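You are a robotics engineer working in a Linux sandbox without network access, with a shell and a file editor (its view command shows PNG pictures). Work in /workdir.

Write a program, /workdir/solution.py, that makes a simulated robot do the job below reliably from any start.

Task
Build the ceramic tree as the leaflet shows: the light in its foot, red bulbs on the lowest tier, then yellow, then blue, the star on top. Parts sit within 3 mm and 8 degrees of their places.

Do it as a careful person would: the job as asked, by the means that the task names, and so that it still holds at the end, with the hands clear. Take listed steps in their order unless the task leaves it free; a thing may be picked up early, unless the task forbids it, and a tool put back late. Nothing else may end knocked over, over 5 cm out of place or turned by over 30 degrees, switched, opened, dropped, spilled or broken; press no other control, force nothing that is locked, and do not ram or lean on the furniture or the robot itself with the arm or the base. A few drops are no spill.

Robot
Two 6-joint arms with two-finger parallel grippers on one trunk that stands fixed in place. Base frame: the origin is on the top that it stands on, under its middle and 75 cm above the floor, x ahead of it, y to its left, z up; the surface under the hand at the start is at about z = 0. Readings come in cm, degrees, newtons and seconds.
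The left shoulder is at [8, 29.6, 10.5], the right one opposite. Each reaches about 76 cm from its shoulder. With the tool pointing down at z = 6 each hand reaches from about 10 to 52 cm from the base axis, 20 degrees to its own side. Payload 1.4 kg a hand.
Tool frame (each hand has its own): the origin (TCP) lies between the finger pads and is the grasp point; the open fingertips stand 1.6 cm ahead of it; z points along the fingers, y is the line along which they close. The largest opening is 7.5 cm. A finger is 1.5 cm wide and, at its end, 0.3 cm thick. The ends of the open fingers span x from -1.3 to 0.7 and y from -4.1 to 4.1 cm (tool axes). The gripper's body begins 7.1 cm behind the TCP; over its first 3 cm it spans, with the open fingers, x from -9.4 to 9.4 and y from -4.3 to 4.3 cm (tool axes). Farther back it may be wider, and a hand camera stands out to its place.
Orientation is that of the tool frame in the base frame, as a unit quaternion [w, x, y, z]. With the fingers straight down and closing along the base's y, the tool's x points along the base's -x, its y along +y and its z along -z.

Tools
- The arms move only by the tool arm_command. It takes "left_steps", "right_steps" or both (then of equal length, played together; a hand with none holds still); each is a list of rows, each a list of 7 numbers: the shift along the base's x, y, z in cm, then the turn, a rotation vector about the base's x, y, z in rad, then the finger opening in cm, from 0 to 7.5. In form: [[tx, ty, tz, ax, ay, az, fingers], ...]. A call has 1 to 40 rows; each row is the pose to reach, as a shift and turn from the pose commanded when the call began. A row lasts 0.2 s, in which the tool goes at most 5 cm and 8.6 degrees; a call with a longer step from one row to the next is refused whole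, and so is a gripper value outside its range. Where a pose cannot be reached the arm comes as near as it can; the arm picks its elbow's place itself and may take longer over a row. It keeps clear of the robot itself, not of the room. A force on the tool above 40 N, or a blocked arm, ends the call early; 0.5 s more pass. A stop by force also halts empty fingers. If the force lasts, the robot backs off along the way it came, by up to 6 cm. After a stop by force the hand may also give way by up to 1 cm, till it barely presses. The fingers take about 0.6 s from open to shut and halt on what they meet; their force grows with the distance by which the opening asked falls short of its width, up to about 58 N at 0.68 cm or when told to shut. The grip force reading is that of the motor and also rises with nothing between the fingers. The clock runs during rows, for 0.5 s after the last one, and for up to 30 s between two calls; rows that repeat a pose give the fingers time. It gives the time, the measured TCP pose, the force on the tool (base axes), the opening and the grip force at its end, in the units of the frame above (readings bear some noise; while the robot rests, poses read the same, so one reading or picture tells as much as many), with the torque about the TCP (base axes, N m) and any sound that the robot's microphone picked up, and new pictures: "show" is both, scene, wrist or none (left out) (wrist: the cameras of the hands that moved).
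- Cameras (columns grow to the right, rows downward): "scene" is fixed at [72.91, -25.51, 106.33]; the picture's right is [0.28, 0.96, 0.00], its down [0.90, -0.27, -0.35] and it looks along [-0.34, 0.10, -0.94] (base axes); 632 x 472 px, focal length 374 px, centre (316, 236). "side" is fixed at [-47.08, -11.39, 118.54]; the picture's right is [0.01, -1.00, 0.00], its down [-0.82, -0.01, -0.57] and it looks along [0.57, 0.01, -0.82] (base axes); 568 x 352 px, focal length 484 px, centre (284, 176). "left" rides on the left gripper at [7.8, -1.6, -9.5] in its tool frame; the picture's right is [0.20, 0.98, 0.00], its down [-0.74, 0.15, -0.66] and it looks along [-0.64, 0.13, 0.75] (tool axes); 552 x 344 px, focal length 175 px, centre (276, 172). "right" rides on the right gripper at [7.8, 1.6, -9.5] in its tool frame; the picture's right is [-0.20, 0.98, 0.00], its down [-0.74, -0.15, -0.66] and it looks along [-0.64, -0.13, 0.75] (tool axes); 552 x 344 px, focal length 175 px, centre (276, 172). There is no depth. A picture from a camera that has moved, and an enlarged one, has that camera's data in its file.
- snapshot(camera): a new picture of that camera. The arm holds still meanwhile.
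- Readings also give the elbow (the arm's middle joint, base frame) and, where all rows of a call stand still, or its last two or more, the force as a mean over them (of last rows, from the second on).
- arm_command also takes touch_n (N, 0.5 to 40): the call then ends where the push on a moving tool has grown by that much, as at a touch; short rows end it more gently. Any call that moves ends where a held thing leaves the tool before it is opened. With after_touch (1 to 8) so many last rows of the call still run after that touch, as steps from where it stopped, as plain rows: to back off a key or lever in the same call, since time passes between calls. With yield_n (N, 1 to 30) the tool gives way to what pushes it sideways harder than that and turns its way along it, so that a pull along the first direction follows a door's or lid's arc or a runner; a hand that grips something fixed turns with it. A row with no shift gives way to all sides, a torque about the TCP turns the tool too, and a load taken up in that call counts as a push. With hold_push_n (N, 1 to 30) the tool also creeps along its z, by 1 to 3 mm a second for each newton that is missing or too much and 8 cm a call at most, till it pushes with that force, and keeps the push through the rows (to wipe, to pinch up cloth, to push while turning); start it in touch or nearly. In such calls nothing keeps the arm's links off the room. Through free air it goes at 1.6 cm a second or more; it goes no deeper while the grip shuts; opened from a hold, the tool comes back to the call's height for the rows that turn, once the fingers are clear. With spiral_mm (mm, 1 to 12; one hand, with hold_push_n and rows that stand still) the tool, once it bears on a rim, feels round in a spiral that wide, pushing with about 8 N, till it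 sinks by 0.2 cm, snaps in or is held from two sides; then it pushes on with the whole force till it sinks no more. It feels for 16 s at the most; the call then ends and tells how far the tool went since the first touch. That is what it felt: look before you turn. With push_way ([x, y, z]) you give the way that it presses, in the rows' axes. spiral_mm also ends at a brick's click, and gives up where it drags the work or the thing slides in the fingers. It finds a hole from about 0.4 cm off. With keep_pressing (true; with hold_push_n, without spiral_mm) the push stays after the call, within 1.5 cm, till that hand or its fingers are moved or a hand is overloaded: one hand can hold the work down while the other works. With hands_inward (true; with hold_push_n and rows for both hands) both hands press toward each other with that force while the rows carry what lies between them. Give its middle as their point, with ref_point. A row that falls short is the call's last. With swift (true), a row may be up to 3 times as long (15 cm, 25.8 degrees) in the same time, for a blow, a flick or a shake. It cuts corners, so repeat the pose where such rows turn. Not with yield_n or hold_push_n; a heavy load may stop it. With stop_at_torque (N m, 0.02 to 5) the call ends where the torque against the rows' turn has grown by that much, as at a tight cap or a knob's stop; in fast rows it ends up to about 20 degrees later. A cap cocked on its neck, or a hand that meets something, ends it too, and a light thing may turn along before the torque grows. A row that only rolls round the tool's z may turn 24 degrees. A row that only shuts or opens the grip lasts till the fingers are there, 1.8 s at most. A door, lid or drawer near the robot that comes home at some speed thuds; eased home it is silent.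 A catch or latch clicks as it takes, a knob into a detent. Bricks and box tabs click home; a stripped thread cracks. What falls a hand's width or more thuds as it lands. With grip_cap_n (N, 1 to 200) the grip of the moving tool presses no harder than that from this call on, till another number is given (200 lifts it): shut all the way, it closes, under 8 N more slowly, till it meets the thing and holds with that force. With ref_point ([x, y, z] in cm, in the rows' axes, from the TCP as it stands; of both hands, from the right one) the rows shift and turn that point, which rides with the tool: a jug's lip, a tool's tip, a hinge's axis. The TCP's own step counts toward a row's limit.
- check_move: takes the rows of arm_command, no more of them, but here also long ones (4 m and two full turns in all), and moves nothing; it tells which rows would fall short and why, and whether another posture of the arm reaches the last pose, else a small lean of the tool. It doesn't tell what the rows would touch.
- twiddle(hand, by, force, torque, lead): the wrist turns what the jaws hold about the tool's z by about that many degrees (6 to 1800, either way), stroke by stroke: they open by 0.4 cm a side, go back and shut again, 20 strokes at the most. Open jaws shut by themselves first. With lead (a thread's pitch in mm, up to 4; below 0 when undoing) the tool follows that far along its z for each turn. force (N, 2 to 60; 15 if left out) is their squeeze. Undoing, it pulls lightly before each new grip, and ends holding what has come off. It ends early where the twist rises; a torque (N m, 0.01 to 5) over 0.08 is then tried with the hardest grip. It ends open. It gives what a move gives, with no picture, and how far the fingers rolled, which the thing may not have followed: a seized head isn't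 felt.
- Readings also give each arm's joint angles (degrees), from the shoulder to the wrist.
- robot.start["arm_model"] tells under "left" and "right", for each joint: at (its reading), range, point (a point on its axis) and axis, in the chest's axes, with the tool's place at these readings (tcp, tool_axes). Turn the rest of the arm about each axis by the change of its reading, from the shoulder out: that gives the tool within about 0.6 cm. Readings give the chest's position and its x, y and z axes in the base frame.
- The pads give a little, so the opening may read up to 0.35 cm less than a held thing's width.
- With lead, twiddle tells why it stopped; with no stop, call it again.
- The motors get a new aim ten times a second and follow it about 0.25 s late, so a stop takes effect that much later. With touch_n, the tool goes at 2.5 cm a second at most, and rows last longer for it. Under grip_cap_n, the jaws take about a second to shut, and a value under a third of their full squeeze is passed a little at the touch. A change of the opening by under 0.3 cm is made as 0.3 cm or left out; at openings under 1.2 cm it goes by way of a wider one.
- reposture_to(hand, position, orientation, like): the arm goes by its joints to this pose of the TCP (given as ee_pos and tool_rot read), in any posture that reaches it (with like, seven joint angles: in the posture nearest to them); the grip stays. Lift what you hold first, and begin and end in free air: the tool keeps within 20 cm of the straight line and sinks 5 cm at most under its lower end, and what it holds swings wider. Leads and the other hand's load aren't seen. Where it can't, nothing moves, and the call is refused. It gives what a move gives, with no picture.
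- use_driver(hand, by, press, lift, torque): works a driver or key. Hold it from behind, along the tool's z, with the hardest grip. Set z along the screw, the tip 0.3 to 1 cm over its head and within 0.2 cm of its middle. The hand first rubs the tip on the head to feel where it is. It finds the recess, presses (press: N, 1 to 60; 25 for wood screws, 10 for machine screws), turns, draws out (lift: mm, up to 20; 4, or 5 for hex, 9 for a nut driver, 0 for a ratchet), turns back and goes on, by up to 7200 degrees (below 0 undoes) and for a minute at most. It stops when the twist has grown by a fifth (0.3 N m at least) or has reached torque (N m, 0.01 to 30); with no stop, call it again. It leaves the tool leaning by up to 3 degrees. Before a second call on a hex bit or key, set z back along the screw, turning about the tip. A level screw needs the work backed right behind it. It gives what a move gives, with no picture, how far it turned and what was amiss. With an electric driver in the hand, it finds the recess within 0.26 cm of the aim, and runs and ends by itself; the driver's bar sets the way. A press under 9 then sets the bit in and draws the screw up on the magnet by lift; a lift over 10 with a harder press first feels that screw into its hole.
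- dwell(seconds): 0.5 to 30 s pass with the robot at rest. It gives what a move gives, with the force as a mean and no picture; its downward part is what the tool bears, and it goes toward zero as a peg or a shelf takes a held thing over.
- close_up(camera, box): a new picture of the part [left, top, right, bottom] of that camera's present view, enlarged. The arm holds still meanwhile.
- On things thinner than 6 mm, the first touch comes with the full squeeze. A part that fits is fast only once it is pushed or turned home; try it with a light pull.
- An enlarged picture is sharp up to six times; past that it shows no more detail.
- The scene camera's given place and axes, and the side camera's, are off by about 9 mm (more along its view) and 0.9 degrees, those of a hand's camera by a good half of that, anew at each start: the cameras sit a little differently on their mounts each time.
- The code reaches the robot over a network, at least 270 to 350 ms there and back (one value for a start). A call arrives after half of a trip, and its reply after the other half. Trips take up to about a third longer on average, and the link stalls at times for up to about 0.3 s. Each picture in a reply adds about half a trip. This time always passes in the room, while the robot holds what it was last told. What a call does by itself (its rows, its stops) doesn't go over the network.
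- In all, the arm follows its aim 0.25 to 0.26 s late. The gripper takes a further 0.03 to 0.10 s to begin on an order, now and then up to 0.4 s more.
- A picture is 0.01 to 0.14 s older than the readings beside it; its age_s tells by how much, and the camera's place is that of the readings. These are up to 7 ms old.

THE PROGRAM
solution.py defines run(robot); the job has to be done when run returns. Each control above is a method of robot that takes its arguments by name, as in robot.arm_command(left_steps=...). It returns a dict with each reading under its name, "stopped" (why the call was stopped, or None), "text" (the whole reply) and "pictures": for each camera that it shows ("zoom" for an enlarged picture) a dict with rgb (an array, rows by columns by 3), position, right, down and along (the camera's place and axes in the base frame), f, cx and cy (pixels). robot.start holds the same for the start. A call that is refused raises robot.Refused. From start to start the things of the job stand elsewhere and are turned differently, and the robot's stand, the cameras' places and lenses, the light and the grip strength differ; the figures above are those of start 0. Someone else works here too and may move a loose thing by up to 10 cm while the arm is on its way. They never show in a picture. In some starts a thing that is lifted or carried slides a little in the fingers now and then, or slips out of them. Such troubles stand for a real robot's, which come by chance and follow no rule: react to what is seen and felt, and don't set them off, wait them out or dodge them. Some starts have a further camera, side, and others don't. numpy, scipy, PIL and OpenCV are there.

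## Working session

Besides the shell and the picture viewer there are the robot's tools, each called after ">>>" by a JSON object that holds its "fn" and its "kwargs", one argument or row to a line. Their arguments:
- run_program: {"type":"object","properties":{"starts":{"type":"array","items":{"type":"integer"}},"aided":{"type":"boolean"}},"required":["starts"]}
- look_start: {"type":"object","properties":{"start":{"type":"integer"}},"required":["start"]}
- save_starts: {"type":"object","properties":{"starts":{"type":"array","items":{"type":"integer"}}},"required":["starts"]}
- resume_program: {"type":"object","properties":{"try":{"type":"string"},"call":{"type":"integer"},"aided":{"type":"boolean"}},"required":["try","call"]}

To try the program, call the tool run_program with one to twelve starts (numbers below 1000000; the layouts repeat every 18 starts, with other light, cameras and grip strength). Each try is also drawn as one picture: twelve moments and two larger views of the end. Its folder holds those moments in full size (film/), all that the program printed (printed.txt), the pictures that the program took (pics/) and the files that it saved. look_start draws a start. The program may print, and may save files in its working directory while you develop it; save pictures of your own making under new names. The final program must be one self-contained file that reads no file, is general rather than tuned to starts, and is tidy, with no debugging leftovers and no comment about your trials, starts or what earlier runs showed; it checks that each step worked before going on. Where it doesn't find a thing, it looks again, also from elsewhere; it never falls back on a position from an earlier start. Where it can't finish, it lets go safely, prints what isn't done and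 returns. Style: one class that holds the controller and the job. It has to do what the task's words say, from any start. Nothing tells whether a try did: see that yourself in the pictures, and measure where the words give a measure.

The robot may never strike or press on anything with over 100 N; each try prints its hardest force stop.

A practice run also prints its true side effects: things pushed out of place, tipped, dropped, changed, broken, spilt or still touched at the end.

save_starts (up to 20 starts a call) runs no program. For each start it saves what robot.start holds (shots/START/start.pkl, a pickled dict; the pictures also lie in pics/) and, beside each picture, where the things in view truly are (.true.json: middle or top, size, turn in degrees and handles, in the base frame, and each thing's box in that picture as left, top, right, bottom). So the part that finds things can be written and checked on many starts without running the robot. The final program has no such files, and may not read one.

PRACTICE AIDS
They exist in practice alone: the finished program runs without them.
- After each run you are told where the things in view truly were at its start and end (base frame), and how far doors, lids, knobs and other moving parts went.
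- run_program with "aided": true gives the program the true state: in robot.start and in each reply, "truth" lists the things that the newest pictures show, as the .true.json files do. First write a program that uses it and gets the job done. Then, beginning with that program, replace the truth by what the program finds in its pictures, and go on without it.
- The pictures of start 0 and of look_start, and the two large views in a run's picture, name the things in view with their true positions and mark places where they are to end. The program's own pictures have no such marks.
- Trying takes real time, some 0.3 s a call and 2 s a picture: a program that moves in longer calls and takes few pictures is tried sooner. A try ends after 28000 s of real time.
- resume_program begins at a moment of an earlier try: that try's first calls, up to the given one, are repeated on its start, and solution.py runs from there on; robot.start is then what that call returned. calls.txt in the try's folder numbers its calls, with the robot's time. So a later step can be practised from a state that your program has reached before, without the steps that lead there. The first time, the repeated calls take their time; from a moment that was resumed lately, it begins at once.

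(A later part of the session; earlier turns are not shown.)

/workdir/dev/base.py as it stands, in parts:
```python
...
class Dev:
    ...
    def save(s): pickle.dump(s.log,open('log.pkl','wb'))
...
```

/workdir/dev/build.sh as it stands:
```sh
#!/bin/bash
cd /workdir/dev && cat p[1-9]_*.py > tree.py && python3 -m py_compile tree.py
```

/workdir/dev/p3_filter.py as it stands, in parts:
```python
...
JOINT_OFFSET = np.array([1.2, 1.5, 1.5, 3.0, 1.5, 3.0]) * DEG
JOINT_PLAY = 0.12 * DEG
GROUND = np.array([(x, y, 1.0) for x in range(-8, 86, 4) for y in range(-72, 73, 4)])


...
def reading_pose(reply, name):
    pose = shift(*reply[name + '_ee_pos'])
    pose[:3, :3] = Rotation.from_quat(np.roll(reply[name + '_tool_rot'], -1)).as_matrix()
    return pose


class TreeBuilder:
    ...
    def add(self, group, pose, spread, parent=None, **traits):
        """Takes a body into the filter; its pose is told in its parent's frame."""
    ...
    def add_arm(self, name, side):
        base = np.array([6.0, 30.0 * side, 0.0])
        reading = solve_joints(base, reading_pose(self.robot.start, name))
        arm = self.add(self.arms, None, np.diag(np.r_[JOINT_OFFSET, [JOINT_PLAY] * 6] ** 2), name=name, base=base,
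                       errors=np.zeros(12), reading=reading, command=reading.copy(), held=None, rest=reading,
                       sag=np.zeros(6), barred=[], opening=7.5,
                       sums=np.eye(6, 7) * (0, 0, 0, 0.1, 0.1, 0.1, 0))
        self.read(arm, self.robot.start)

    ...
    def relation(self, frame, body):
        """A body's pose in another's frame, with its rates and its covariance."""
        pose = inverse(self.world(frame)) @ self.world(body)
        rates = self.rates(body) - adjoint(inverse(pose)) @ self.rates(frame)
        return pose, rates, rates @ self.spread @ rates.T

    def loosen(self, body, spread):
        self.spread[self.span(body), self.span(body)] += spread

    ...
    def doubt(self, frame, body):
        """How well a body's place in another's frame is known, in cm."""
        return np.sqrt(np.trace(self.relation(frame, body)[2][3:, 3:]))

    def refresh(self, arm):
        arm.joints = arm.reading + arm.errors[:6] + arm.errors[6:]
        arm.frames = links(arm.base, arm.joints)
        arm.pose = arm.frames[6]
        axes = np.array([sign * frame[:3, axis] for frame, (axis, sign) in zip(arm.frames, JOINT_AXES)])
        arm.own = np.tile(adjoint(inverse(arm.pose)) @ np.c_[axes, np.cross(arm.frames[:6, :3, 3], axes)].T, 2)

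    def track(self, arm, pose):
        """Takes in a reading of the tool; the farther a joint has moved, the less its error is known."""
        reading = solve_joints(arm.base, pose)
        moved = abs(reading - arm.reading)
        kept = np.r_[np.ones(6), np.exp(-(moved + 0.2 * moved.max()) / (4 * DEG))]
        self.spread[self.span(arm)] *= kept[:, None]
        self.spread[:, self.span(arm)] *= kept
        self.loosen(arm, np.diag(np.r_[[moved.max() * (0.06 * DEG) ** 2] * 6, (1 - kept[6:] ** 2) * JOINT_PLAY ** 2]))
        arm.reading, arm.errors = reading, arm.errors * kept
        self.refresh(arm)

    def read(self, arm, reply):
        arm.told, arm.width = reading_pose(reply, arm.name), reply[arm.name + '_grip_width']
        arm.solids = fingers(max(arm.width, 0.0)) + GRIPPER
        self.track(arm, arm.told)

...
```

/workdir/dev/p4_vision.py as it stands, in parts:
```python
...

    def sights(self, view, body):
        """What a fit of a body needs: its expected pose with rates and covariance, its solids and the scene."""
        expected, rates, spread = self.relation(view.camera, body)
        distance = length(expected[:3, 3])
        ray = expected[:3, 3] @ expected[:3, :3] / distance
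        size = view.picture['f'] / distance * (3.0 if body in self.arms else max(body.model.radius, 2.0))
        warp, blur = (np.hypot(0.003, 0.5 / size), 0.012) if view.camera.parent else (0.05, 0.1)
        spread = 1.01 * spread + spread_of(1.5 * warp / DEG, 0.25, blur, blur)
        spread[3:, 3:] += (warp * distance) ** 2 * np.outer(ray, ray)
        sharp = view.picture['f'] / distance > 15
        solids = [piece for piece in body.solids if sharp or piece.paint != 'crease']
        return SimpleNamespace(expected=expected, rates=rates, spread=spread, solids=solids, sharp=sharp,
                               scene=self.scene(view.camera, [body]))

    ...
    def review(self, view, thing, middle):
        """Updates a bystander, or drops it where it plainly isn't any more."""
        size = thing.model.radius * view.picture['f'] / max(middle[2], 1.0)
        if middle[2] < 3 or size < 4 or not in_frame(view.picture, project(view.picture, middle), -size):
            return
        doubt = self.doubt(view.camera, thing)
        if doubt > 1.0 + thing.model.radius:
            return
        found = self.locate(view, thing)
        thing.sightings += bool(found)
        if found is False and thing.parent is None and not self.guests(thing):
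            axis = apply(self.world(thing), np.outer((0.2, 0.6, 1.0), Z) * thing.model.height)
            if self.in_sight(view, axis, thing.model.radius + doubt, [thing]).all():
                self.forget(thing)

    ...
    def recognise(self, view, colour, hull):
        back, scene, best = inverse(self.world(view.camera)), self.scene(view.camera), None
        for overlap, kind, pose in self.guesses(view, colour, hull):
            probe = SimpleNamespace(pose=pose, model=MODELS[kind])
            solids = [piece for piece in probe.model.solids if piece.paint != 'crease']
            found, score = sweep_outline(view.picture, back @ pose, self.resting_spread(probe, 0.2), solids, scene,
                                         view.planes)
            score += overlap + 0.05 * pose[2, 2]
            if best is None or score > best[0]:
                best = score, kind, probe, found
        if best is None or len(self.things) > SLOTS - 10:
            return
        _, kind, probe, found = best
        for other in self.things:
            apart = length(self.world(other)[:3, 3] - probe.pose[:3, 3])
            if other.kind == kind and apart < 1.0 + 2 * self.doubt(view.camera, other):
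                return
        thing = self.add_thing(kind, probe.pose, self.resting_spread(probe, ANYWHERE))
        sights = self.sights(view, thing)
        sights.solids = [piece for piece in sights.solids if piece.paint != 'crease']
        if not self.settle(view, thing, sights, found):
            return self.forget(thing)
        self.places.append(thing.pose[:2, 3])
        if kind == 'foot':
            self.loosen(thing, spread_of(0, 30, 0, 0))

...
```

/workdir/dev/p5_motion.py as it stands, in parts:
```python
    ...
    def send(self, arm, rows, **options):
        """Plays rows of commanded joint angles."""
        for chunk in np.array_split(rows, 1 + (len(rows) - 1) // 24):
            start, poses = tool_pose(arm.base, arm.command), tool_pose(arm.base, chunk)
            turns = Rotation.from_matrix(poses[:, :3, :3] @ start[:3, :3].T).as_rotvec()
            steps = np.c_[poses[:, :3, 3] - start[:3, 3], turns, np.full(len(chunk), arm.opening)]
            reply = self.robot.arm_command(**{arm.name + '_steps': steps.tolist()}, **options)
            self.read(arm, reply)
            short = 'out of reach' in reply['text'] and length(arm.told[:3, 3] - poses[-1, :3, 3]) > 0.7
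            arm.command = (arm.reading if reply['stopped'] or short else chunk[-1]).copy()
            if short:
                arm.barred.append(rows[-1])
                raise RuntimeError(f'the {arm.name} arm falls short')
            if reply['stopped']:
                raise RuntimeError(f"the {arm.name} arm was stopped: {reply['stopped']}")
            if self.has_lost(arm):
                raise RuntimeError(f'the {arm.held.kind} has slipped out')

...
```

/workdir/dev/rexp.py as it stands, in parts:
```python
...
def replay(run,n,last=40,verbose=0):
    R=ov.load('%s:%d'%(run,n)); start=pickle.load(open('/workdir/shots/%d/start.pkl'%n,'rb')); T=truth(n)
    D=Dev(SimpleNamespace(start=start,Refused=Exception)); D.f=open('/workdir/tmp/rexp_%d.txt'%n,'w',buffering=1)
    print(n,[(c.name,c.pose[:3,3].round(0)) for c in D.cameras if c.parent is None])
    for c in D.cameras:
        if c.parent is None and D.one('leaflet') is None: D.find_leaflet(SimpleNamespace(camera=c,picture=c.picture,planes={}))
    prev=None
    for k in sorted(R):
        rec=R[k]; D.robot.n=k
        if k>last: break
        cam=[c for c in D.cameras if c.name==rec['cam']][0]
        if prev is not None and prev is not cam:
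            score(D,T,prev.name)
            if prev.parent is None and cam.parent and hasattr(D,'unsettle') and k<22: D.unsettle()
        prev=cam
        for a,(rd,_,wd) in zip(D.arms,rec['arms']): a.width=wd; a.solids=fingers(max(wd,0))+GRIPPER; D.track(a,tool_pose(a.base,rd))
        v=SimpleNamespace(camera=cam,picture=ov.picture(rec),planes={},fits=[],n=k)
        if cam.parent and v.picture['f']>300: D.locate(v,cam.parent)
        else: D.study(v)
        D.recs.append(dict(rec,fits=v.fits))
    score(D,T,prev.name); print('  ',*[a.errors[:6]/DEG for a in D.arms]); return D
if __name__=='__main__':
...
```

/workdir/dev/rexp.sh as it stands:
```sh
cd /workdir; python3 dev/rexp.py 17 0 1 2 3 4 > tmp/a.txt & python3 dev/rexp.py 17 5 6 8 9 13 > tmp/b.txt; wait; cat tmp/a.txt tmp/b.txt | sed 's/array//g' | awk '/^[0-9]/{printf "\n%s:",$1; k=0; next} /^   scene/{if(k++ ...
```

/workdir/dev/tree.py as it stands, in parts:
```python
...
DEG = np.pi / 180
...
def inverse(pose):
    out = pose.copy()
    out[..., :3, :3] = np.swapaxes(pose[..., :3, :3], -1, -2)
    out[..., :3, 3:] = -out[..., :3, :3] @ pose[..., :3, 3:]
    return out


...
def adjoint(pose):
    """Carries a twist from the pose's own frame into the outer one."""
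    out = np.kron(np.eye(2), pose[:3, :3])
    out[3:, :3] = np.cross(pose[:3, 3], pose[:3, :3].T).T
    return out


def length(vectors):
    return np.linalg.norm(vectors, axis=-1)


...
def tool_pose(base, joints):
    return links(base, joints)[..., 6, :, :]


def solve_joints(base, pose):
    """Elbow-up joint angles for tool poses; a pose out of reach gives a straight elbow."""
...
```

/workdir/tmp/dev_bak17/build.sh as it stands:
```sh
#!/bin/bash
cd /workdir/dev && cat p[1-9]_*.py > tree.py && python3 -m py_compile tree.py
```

```bash
cd /workdir; export OMP_NUM_THREADS=1 OPENBLAS_NUM_THREADS=1; python3 - <<'E'
p='dev/p3_filter.py'; s=open(p).read()
s=s.replace("""        base = np.array([6.0, 30.0 * side, 0.0])
        reading = solve_joints(base, reading_pose(self.robot.start, name))
        arm = self.add(self.arms, None, np.diag(np.r_[JOINT_OFFSET, [JOINT_PLAY] * 6] ** 2), name=name, base=base,
                       errors=np.zeros(12), reading=reading, command=reading.copy(), held=None, rest=reading,
                       sag=np.zeros(6), barred=[], opening=7.5,
                       sums=np.eye(6, 7) * (0, 0, 0, 0.1, 0.1, 0.1, 0))
""","""        \"\"\"An arm's errors are lasting and passing ones of its joints, and those of its base's place.\"\"\"
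        mount = np.array([6.0, 30.0 * side, 0.0])
        reading = solve_joints(mount, reading_pose(self.robot.start, name))
        spread = np.diag(np.r_[JOINT_OFFSET, [JOINT_PLAY] * 6, BASE_OFFSET] ** 2)
        arm = self.add(self.arms, None, spread, name=name, mount=mount, errors=np.zeros(15), reading=reading,
                       command=reading.copy(), rest=reading, sag=np.zeros(6), barred=[], held=None, opening=7.5,
                       sums=np.eye(6, 7) * (0, 0, 0, 0.1, 0.1, 0.1, 0))
""")
s=s.replace("JOINT_PLAY = 0.12 * DEG\n","JOINT_PLAY = 0.12 * DEG\nBASE_OFFSET = (0.6, 0.6, 0.3)\n")
s=s.replace("arm.joints = arm.reading + arm.errors[:6] + arm.errors[6:]\n","arm.joints, arm.base = arm.reading + arm.errors[:6] + arm.errors[6:12], arm.mount + arm.errors[12:]\n")
s=s.replace("""        arm.own = np.tile(adjoint(inverse(arm.pose)) @ np.c_[axes, np.cross(arm.frames[:6, :3, 3], axes)].T, 2)
""","""        screws = np.c_[axes, np.cross(arm.frames[:6, :3, 3], axes)].T
        arm.own = adjoint(inverse(arm.pose)) @ np.c_[screws, screws, np.eye(6)[:, 3:]]
""")
s=s.replace("""        reading = solve_joints(arm.base, pose)
        moved = abs(reading - arm.reading)
        kept = np.r_[np.ones(6), np.exp(-(moved + 0.2 * moved.max()) / (4 * DEG))]
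""","""        reading = solve_joints(arm.mount, pose)
        moved = abs(reading - arm.reading)
        kept = np.r_[np.ones(6), np.exp(-(moved + 0.2 * moved.max()) / (4 * DEG)), np.ones(3)]
""")
s=s.replace("""        self.loosen(arm, np.diag(np.r_[[moved.max() * (0.06 * DEG) ** 2] * 6, (1 - kept[6:] ** 2) * JOINT_PLAY ** 2]))
""","""        self.loosen(arm, np.diag((1 - kept ** 2) * JOINT_PLAY ** 2 + (np.arange(15) < 6) * moved.max() * DRIFT ** 2))
""")
s=s.replace("JOINT_PLAY = 0.12 * DEG\n","JOINT_PLAY, DRIFT = 0.12 * DEG, 0.06 * DEG\n")
open(p,'w').write(s)
p='dev/p5_motion.py'; s=open(p).read()
s=s.replace("tool_pose(arm.base, arm.command), tool_pose(arm.base, chunk)","tool_pose(arm.mount, arm.command), tool_pose(arm.mount, chunk)")
open(p,'w').write(s)
p='dev/p4_vision.py'; s=open(p).read()
s=s.replace("""        doubt = self.doubt(view.camera, thing)
        if doubt > 1.0""","""        doubt = self.stray(view, thing)
        if doubt > 1.0""")
s=s.replace("1.0 + 2 * self.doubt(view.camera, other)","1.0 + 3 * self.stray(view, other)")
s=s.replace("""    def sights(self, view, body):""","""    def stray(self, view, thing):
        \"\"\"How far a thing may lie to the side of the line of sight on which it is expected, in cm.\"\"\"
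        pose, _, spread = self.relation(view.camera, thing)
        ray = pose[:3, 3] @ pose[:3, :3] / length(pose[:3, 3])
        return np.sqrt(max(np.trace(spread[3:, 3:]) - ray @ spread[3:, 3:] @ ray, 0))

    def sights(self, view, body):""")
open(p,'w').write(s)
p='dev/rexp.py'; s=open(p).read()
s=s.replace("tool_pose(a.base,rd)","tool_pose(a.mount,rd)").replace("print('  ',*[a.errors[:6]/DEG for a in D.arms])","print('   right',*[a.errors[12:].round(1) for a in D.arms])")
open(p,'w').write(s)
E
sed -i 's/tool_pose(a.base,rd)/tool_pose(a.mount,rd)/' dev/replay.py dev/ov.py; bash dev/build.sh; time bash dev/rexp.sh
```

```text
0: | scene 14 s(-0.3 0.2|0.2) m(-0.5 -0.5|0.5) f(-0.6 -0.2|0.4) l(-0.6 -0.7|0.6) | left 17 s(0.9 0.6|1.9) m(0.7 -0.1|1.2) f(0.7 0.1|1.1) l(0.7 -0.2|1.0) | right 17 s(0.9 0.4|2.3) m(0.9 -0.3|1.9) f(0.8 -0.1|1.8) l(0.9 -0.4|1.7) | right [-0.2 -0.2 -0.1] [-0.1 0.3 -0.1]
1: | scene 10 s(-0.4 0.2|0.3) m(-0.6 0.7|0.5) | left 13 s(-0.4 0.1|0.5) l(-0.3 0.2|0.5) f(-0.4 0.1|0.6) | right 15 s(-0.8 -0.1|1.6) l(-0.7 -0.3|1.1) f(-0.8 -0.2|1.5) | right [-0.4 -0.1 -0.1] [ 0.3 -0.1 0. ]
2: | scene 12 m(3.0 -2.3|1.1) s(2.8 -1.5|1.4) | left 15 m(1.6 -0.0|2.0) s(1.4 0.3|2.4) f(1.4 0.3|1.6) | right 15 m(0.6 -0.5|1.5) s(0.8 0.0|1.8) f(0.4 -0.1|0.7) | right [-0.5 -0.1 -0. ] [ 0.5 -0. -0.1]
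3: | scene 14 l(2.2 -0.1|0.7) s(1.3 0.1|0.5) | left 18 l(-0.8 0.2|1.1) s(-1.2 0.1|2.2) m(-0.9 0.3|1.4) f(-0.9 0.1|1.4) | right 18 l(-0.9 -0.1|1.7) s(-1.4 0.1|3.2) m(-0.9 -0.1|1.8) f(-1.0 -0.1|2.2) | right [ 0.5 0. -0.1] [ 0.3 -0.1 -0.1]
4: | scene 13 s(-1.3 -1.0|0.8) | left 14 s(0.0 -0.3|0.4) f(-0.3 -0.5|0.6) | right 15 s(0.2 0.0|0.4) f(0.2 -0.4|0.9) l(0.2 -0.6|0.2) | right [0.1 0. 0. ] [-0.1 -0.2 -0. ]
5: | scene 16 s(-1.9 -0.7|1.0) f(-1.2 -0.7|0.8) m(-1.0 -0.5|0.7) l(-0.6 -0.7|0.2) | left 15 m(-2.0 -0.5|3.0) s(-0.8 -0.0|0.2) f(-0.8 0.1|0.2) | right 15 m(-2.0 -0.3|3.3) s(-0.8 0.3|1.0) f(-0.5 -0.4|0.6) | right [-0.2 0.4 0. ] [-0. -0.2 0. ]
6: | scene 18 s(0.5 3.1|1.8) m(1.3 2.3|1.6) f(0.9 2.6|1.7) l(0.8 1.9|0.5) | left 17 s(-0.3 -1.0|1.3) f(-0.6 -0.9|1.2) | right 19 s(-0.6 0.7|2.0) f(-0.3 0.3|0.9) m(0.1 0.3|0.1) | right [-0.3 -0.3 0.1] [0.7 0.5 0.1]
8: | scene 15 m(-0.9 -2.9|1.2) f(-0.6 -2.4|1.1) s(0.2 -2.0|1.1) | left 19 m(1.0 -0.2|1.0) f(0.9 -0.1|1.0) s(0.8 0.1|1.1) l(0.9 -0.2|0.9) | right 19 m(0.6 -0.3|1.0) f(0.5 -0.2|1.0) s(0.5 0.1|1.0) l(0.4 -0.3|0.9) | right [-0.2 -0.3 0. ] [ 0.2 -0.1 -0. ]
9: | scene 17 l(-0.6 -0.3|0.4) m(-0.5 -0.4|0.4) f(-0.6 -0.3|0.4) s(-0.4 -0.0|0.3) | left 17 l(0.2 0.3|0.3) m(0.2 0.2|0.3) f(0.1 0.2|0.3) s(0.0 0.2|0.3) | right 17 l(0.4 -0.0|0.8) m(0.5 -0.0|0.8) f(0.3 -0.0|0.5) s(0.1 0.2|0.4) | right [ 0. -0.1 -0. ] [ 0.1 -0. -0. ]
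13: | scene 9 l(-1.8 -5.5|1.8) s(-0.9 -3.4|1.5) | left 13 l(0.6 -0.8|1.4) s(1.1 0.0|1.6) m(0.8 -0.5|1.4) | right 14 l(-0.1 -0.4|0.7) s(0.5 0.4|1.2) m(0.0 -0.2|0.4) | right [-0.8 0.2 0. ] [ 0.6 -0.6 0. ]
real	0m21.043s
user	0m38.922s
sys	0m0.807s
```

```bash
cd /workdir; cut -c1-330 tmp/rexp_9.txt | head -8; echo; cut -c1-330 tmp/rexp_4.txt | head -24
```

```text
   3     0   pic scene f929 large:0.88/0 medium:0.92/0 tip:0.90/1 foot:0.98/0 light:0.92/0 yellow:0.91/0 yellow:1.00/0 red:1.00/0 blue:0.83/0 blue:0.83/0 0.4s +large[ 55.1 -44.7  -0. ] +medium[ 56.9 -23.9  -0. ] +tip[41.7 -4.4 -0. ] +foot[ 35.8 -26.1  -0. ] +light[ 48.5 -36.4  -0. ] +yellow[ 29.4 -20.2  -0. ] +yellow[ 49.8 -17.4
   4     1   pic scene f929 foot:1.00/0 small:0.89/0 star:0.85/2 yellow:0.90/0 red:1.00/0 blue:1.00/0 board:1.00/0 0.3s +small[16.5 19.2 -0. ] +star[19.3 -1.5  0.7] +yellow[ 8.7 -3.8 -0. ] +red[29.7  6.7  0. ] +board[19.3 -1.6 -0. ]
   5     1   pic scene f929 board:1.00/0 foot:1.00/0 medium:1.00/0 blue:1.00/0 0.2s +blue[13.7 -3.3  0.6]
   6     1   pic scene f929 board:1.00/0 foot:0.99/0 medium:0.95/0 small:0.92/0 0.2s
   7     1   pic scene f929 board:1.00/0 large:0.88/0 foot:0.98/0 medium:0.95/0 0.2s
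   8     2   pic scene f929 board:1.00/0 foot:1.00/0 small:0.91/0 0.1s
   9     2   pic scene f929 board:1.00/0 large:0.88/0 foot:1.00/0 medium:0.93/0 0.3s
  10     2   pic side f1605 large:0.87/0 foot:0.97/0 medium:0.90/0 0.2s

   3     0   pic scene f1150 !medium:0.48/1 tip:0.92/1 light:0.84/1 star:0.86/1 yellow:1.00/0 yellow:1.00/0 yellow:0.93/0 red:1.00/0 red:1.00/0 blue:0.93/0 blue:0.93/0 board:1.00/0 0.4s +tip[ 11.1 -16.6  -0. ] +light[ 50.1 -14.2  -0. ] +star[17.7 -2.2  0.7] +yellow[ 16.8 -27.2  -0. ] +yellow[37.2 -8.3  0. ] +yellow[ 36.6 -37.5  
   4     1   pic scene f1154 board:1.00/0 small:0.86/0 0.2s +small[23.5 15.9 -0. ]
   5     1   pic scene f1150 board:1.00/0 !medium:0.49/1 !foot:0.03/0 0.2s
   6     1   pic scene f1150 board:1.00/0 !medium:0.52/2 !foot:0.05/0 0.2s
   7     1   pic scene f1154 board:1.00/0 small:0.85/0 !foot:0.08/0 0.2s
   8     2   pic side f1934 board:1.00/0 !small:0.49/0 !foot:0.16/0 0.1s
   9     2   pic side f1934 board:1.00/0 small:0.87/0 !foot:0.14/0 0.1s
  10     2   pic side f1934 small:0.95/0 0.0s
  11     2   pic side f1934 !foot:0.17/0 0.1s
  12     2   pic side f1934 board:1.00/0 small:0.84/0 0.1s
  13     2   pic side f1934 !small:0.47/0 0.1s
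  14     2   pic side f1934 small:0.87/0 0.1s
  15     2   pic side f1934  0.0s
  18     2   pic left f174 board:0.85/0 small:0.90/1 !small:0.27/0 foot:0.87/0 0.2s +foot[ 37.4 -23.1  -0. ]
  21     2   pic left f174 foot:0.90/0 0.1s
  25     3   pic left f174 board:1.00/0 small:0.91/0 0.1s
  29     3   pic right f174 board:1.00/1 foot:0.87/1 large:0.82/1 !medium:0.59/0 0.2s +large[ 51.5 -46.3  -0. ]
  32     3   pic right f174 small:0.80/2 0.1s
  36     3   pic right f174 !large:0.45/0 foot:0.86/0 !medium:0.53/1 0.1s
  37     3   pic right f174 !large:0.61/0 foot:0.87/0 !medium:0.56/1 0.2s
  39     4   pic scene f1151 board:1.00/0 large:0.84/0 foot:0.94/1 0.2s
  40     4   pic scene f1150 board:1.00/0 small:0.87/0 0.2s
```

```bash
cd /workdir; export OMP_NUM_THREADS=1 OPENBLAS_NUM_THREADS=1; sed -i 's/spread = 1.01 \* spread + spread_of/spread = spread + spread_of/' dev/p4_vision.py; bash dev/build.sh; bash dev/rexp.sh; python3 dev/ov.py 17:4 2 700 -3 -5 >/dev/null; cp tmp/m.png tmp/m1.png;  python3 dev/ov.py 17:2 2 700 -3 -4 >/dev/null; python3 -c "
from PIL import Image
a=Image.open('/workdir/tmp/m1.png'); b=Image.open('/workdir/tmp/m.png'); c=Image.new('RGB',(max(a.width,b.width),a.height+b.height)); c.paste(a,(0,0)); c.paste(b,(0,a.height)); c.save('/workdir/tmp/m.png')"
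```

```text
0: | scene 15 s(-0.3 0.5|0.3) m(-0.4 -0.3|0.3) f(-0.4 -0.0|0.3) l(-0.4 -0.6|0.5) | left 21 s(0.9 0.6|2.0) m(0.8 0.1|1.4) f(0.8 0.3|1.4) l(0.9 0.0|1.4) | right 21 s(0.9 0.3|2.3) m(0.9 -0.1|2.1) f(0.8 0.1|2.0) l(1.0 -0.2|2.2) | right [-0.2 -0.3 -0.1] [ 0. 0.4 -0.1]
1: | scene 13 s(-1.0 0.4|0.7) m(-1.6 1.0|1.0) | left 18 s(-0.5 -0.1|0.7) m(-0.4 0.1|0.7) l(-0.3 -0.1|0.4) f(-0.4 -0.1|0.6) | right 21 s(-0.8 -0.2|1.8) m(-0.7 -0.0|1.5) l(-0.7 -0.3|1.2) f(-0.8 -0.2|1.7) | right [-0.3 -0. -0.1] [ 0.3 -0.1 0. ]
2: | scene 17 m(2.2 -1.9|1.0) s(2.3 -1.3|1.3) | left 20 m(1.2 0.3|1.6) s(1.2 0.5|2.4) f(1.1 0.7|1.7) | right 20 m(0.4 -0.3|1.2) s(0.8 0.2|2.0) f(0.3 0.3|0.8) | right [-0.4 -0.1 -0.1] [ 0.4 0.1 -0.1]
3: | scene 16 l(1.5 -0.1|0.6) s(0.8 0.0|0.4) | left 21 l(-0.8 0.4|1.5) s(-1.0 0.3|2.0) m(-0.8 0.4|1.5) f(-0.8 0.4|1.6) | right 21 l(-0.8 -0.0|1.7) s(-1.1 0.2|2.8) m(-0.8 0.0|1.7) f(-0.9 0.0|2.0) | right [ 0.6 0. -0.2] [ 0.3 0.1 -0.1]
4: | scene 18 s(-1.6 -0.9|1.1) | left 19 s(0.0 -0.2|0.4) f(-0.2 -0.3|0.5) | right 20 s(0.2 -0.1|0.6) f(0.3 -0.4|1.0) l(0.3 -0.7|1.4) | right [ 0.1 -0.2 -0. ] [-0.1 -0.1 -0. ]
5: | scene 21 s(-1.5 -1.1|1.0) f(-0.9 -0.9|0.9) m(-0.8 -0.7|0.7) l(-0.5 -0.9|0.8) | left 21 s(-0.1 0.1|0.3) f(0.3 -0.2|0.7) m(0.7 -0.2|1.3) l(0.6 -0.5|1.4) | right 20 s(-0.4 0.3|1.2) f(0.1 0.0|0.2) m(0.4 -0.0|1.0) | right [-0.2 0. -0.1] [ 0.3 -0.3 0.1]
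6: | scene 20 s(0.8 2.8|1.8) m(1.5 1.9|1.6) f(1.1 2.2|1.7) l(0.9 1.6|1.5) | left 20 s(-1.0 -1.5|3.2) f(-0.8 -1.4|2.7) | right 25 s(-1.3 -0.8|3.7) f(-1.0 -0.9|3.2) m(-0.7 -0.7|1.8) | right [ 0.7 -0.5 0. ] [ 0.2 -0.7 0. ]
8: | scene 17 m(-1.0 -2.9|1.3) f(-0.7 -2.5|1.3) s(0.1 -2.1|1.3) | left 21 m(0.6 0.0|0.7) f(0.5 0.1|0.7) s(0.4 0.2|0.7) l(0.5 0.0|0.6) | right 21 m(0.6 -0.2|1.1) f(0.5 -0.1|1.0) s(0.4 0.1|0.9) l(0.4 -0.2|0.8) | right [ 0.1 -0.3 -0. ] [ 0.1 0. -0. ]
9: | scene 21 l(-0.7 -0.3|0.4) m(-0.5 -0.3|0.4) f(-0.6 -0.2|0.5) s(-0.4 0.1|0.3) | left 21 l(0.6 0.2|0.6) m(0.6 0.2|0.7) f(0.4 0.2|0.6) s(0.3 0.4|0.7) | right 21 l(0.6 -0.0|1.1) m(0.6 0.1|1.2) f(0.4 0.0|0.8) s(0.1 0.3|0.7) | right [-0.2 -0.2 -0. ] [ 0.2 -0.1 -0. ]
13: | scene 13 l(-1.7 -5.4|2.0) s(-0.7 -3.4|1.6) | left 17 l(0.6 -0.6|1.4) s(0.9 0.1|1.6) m(0.7 -0.5|1.5) | right 19 l(0.2 -0.2|0.5) s(0.4 0.6|1.7) m(0.2 -0.1|0.5) | right [-0.9 0.3 0. ] [ 0.7 -0.8 0.1]
```

View /workdir/tmp/m.png

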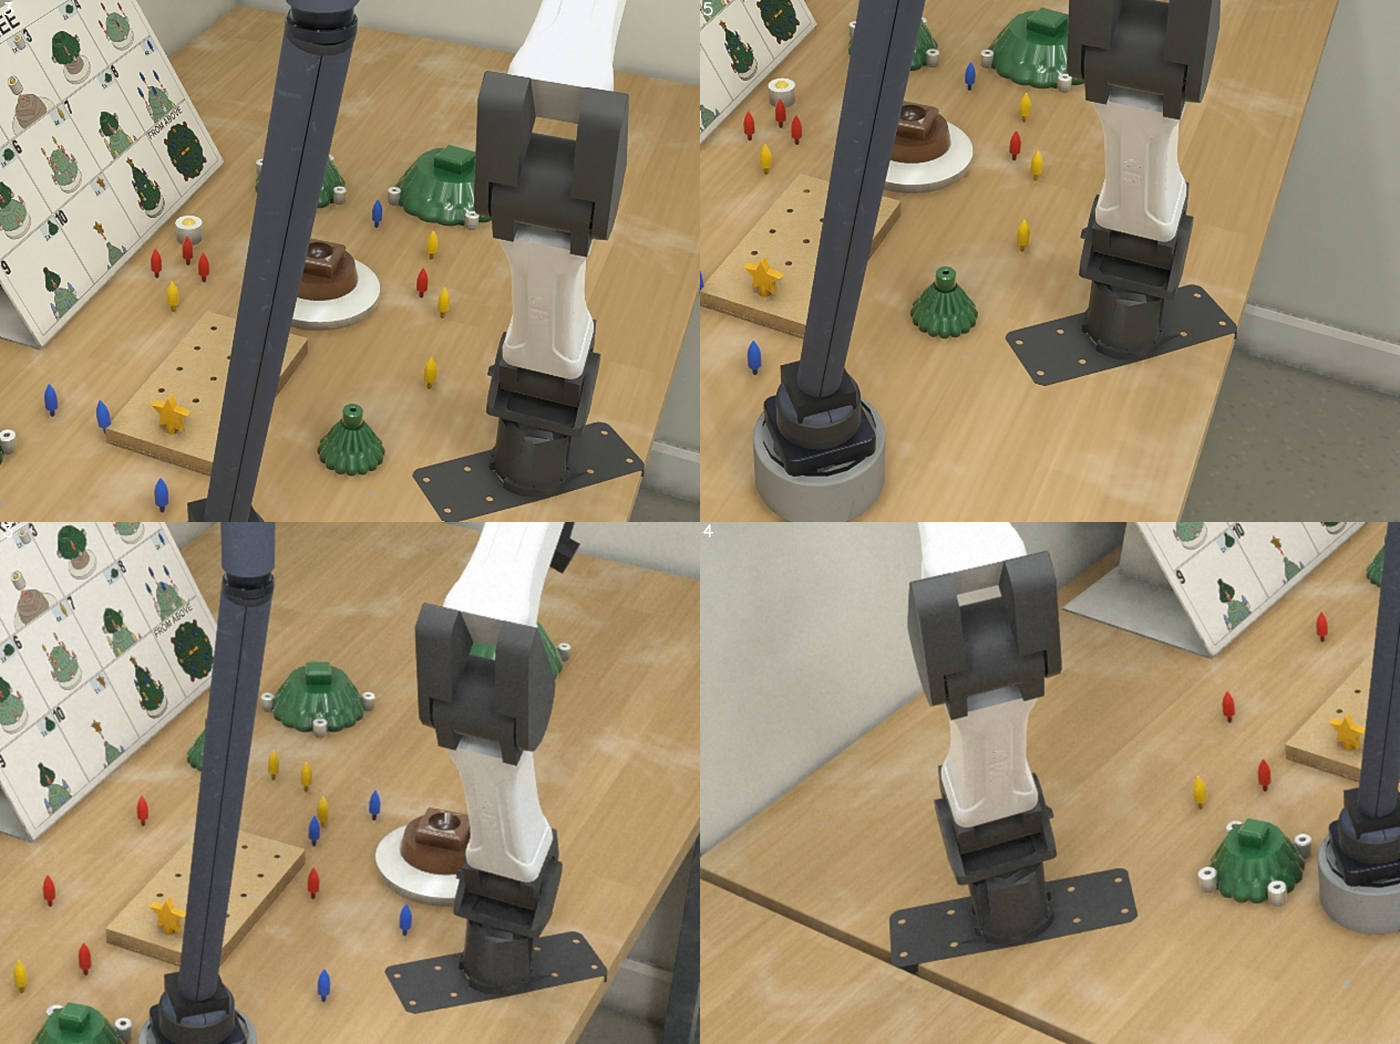

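```bash
cd /workdir; export OMP_NUM_THREADS=1 OPENBLAS_NUM_THREADS=1; tail -12 tmp/rexp_6.txt | cut -c1-420; grep route runs/017_start6/dbg.txt | head -10 | cut -c1-100; tail -7 tmp/rexp_5.txt | cut -c1-300 
```

```text
  14     3   pic side f928 board:1.00/0 star:0.95/0 yellow:0.92/0 red:0.92/0 blue:0.91/0 blue:0.92/0 red:0.85/0 0.1s
  17     4   pic left f174 board:0.81/2 !large:0.16/3 !foot:0.05/1 !medium:0.46/0 !small:0.15/1 !light:0.00/0 !yellow:0.00/0 !blue:0.00/0 small:0.87/2 !large:0.52/0 foot:0.91/4 light:0.92/0 yellow:1.00/0 yellow:0.77/0 blue:1.00/0 0.4s +small[ 28.3 -14.7   0. ] +foot[53.2 -3.   0. ] +light[ 61.3 -15.6  -0. ] +yellow[28.6 -7.7 -0. ] +yellow[66.6 -2.5  0. ] +blue[58.8  7.2 -0. ] -small[ 28.5 -11.4  -0. ] -yellow[28.9 -4
  20     4   pic left f174 foot:0.90/3 !medium:0.20/1 !tip:0.00/0 light:0.93/2 tip:0.91/1 !large:0.59/1 !medium:0.56/1 0.3s +tip[44.1 12.8 -0. ] -tip[44.1 16.5  0. ] -medium[68.3 15.1 -0. ]
  23     4   pic left f174 small:0.85/1 !red:0.00/0 !blue:0.00/0 yellow:1.00/0 red:0.92/0 blue:1.00/0 0.2s +red[ 7.8 -8.9  0. ] +blue[ 48.8 -16.9  -0. ] -red[ 8.1 -5.2  0. ] -blue[ 48.6 -13.4  -0. ]
  27     5   pic right f174 !board:0.58/3 foot:0.88/2 small:0.91/3 tip:0.91/0 !star:0.00/0 light:0.92/1 !yellow:0.13/0 !medium:0.50/0 !medium:0.55/0 yellow:1.00/0 star:0.88/0 red:0.93/0 blue:0.92/0 0.4s +yellow[14.7 12.1  0. ] +star[23.8  2.   0.7] +red[24.4 23.3  0. ] +blue[24.9 15.9  0. ] -yellow[14.6 16.2 -0. ]
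  30     5   pic right f174 board:0.68/0 foot:0.91/2 tip:0.81/1 !star:0.07/1 light:0.96/3 medium:0.69/1 yellow:1.00/0 0.2s +medium[68.3 12.2  0. ] +yellow[30.7 17.7  0. ]
  34     5   pic right f174 foot:0.95/1 small:0.88/1 light:0.81/0 red:1.00/3 0.1s
  35     5   pic right f174 foot:0.95/0 small:0.86/0 light:0.81/0 red:1.00/0 0.1s
  37     6   pic scene f1023 board:1.00/0 !foot:0.09/1 !medium:0.11/0 !small:0.05/1 !tip:0.05/2 star:0.83/0 !star:0.00/0 yellow:1.00/0 red:1.00/0 red:1.00/0 blue:1.00/0 blue:1.00/0 red:1.00/0 !yellow:0.00/0 !blue:0.00/0 !red:0.00/0 !blue:0.00/0 !yellow:0.00/0 !red:0.00/0 !blue:0.00/0 !yellow:0.00/0 small:0.88/0 tip:0.96/0 yellow:1.00/0 yellow:1.00/0 red:1.00/0 blue:0.93/0 blue:1.00/0 0.7s +small[ 27.5 -10.   -0. ] +t
  38     7   pic scene f1021 board:1.00/0 !foot:0.06/1 !medium:0.05/0 tip:0.96/0 star:0.78/0 !star:0.00/0 !light:0.00/0 red:1.00/0 blue:1.00/0 yellow:0.92/0 !yellow:0.00/0 blue:0.93/0 blue:1.00/0 medium:0.90/0 foot:0.96/0 light:0.91/0 0.5s +medium[68.2 15.8  0. ] +foot[52.   1.7  0. ] +light[ 58.8 -10.2   0. ] -foot[52.1 -1.9 -0. ] -light[ 59.2 -14.    0. ] -yellow[64.9 -1.5  0. ] -medium[68.4 12.2  0. ]
  39     7   pic scene f1021 board:1.00/0 foot:0.98/0 small:0.90/0 star:0.83/0 !star:0.00/0 light:0.97/0 red:1.00/0 yellow:1.00/0 yellow:1.00/0 red:1.00/0 blue:1.00/0 0.3s
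  40     7   pic scene f1021 foot:0.97/0 medium:0.91/0 small:0.90/0 light:0.94/0 yellow:0.92/0 blue:0.93/0 blue:0.92/0 large:0.86/0 0.3s +large[79.1 -7.   0. ]
   1     3   route left [31.  34.2 41.1] [  9. -25.  74.  66.  -1.  -0.] miss [-0.32 -0.24  0.48]
   2     7   route right [ 25.4 -46.4  40.6] [-40. -25.  75.  66.  -1.  -1.] miss [-0.23  0.11 -0.03
  15    38   route left [27.4 -6.5 17.9] [-59.  21.  67.  66.   1.   1.] miss [0.08 0.23 0.03]
  18    48   route left [44.8 -2.5 14.9] [-50.  36.  59.  58. -43. -55.] miss [ 0.14 -0.14 -0.26]
  21    60   route left [33.  -4.4 16.6] [-44.  31.  57.  80.  36.  73.] miss [ 0.27 -0.01 -0.08]
  24    74   route left [31.2 34.7 40.3] [ 12. -26.  76.  65.   2.   0.] miss [-0.13  0.19 -0.29]
  25    80   route right [ 23.8 -16.4  17.9] [ 38. -22. 110.  67.   4.   9.] miss [ 0.11 -0.08 -0.01
  28    88   route right [50.2 -8.6 16.6] [ 19.  37.  49.  70. -30. -49.] miss [-0.13 -0.33 -0.11]
  32   100   route right [ 27.6 -14.4  18.3] [ 27.  -2.  94.  89.   0. 102.] miss [0.14 0.31 0.15]
  36   109   route right [ 25.7 -46.3  40.7] [-40. -25.  74.  66.  -1.  -0.] miss [-0.    0.25  0.04
  14     4   pic side f887 board:1.00/0 star:0.73/0 light:0.89/0 yellow:0.93/0 yellow:1.00/0 red:0.92/0 red:0.92/0 red:1.00/0 red:1.00/0 0.2s
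  17     5   pic left f174 board:1.00/0 !large:0.53/1 foot:0.90/3 !medium:0.55/0 tip:0.93/2 !light:0.60/1 yellow:1.00/0 red:0.92/0 0.2s
  20     5   pic left f174 board:0.97/1 !large:0.57/1 foot:0.90/1 !medium:0.53/0 small:0.88/1 tip:0.86/1 star:0.88/0 0.2s
  23     5   pic left f174 board:0.87/1 !large:0.59/3 foot:0.86/3 !medium:0.55/1 tip:0.98/1 star:0.95/0 !light:0.33/0 yellow:0.92/0 blue:1.00/0 light:0.67/0 0.2s +light[ 43.  -20.3  -0. ] -light[ 42.8 -19.2   0. ]
  27     5   pic right f174 board:0.98/1 !large:0.36/1 foot:0.85/3 !medium:0.62/0 tip:0.86/1 light:0.88/5 !large:0.56/0 0.2s -large[ 79.8 -16.   -0. ]
  30     6   pic right f174 small:0.81/1 !tip:0.62/1 !blue:0.31/0 blue:0.94/0 0.1s +blue[ 8.6 12.3 -0. ] -blue[ 5.5 14.   0.6]
  34     6   pic right f174 light:0.84/0 yellow:1.00/0 yellow:1.00/1 !large:0.60/0 0.1s
```

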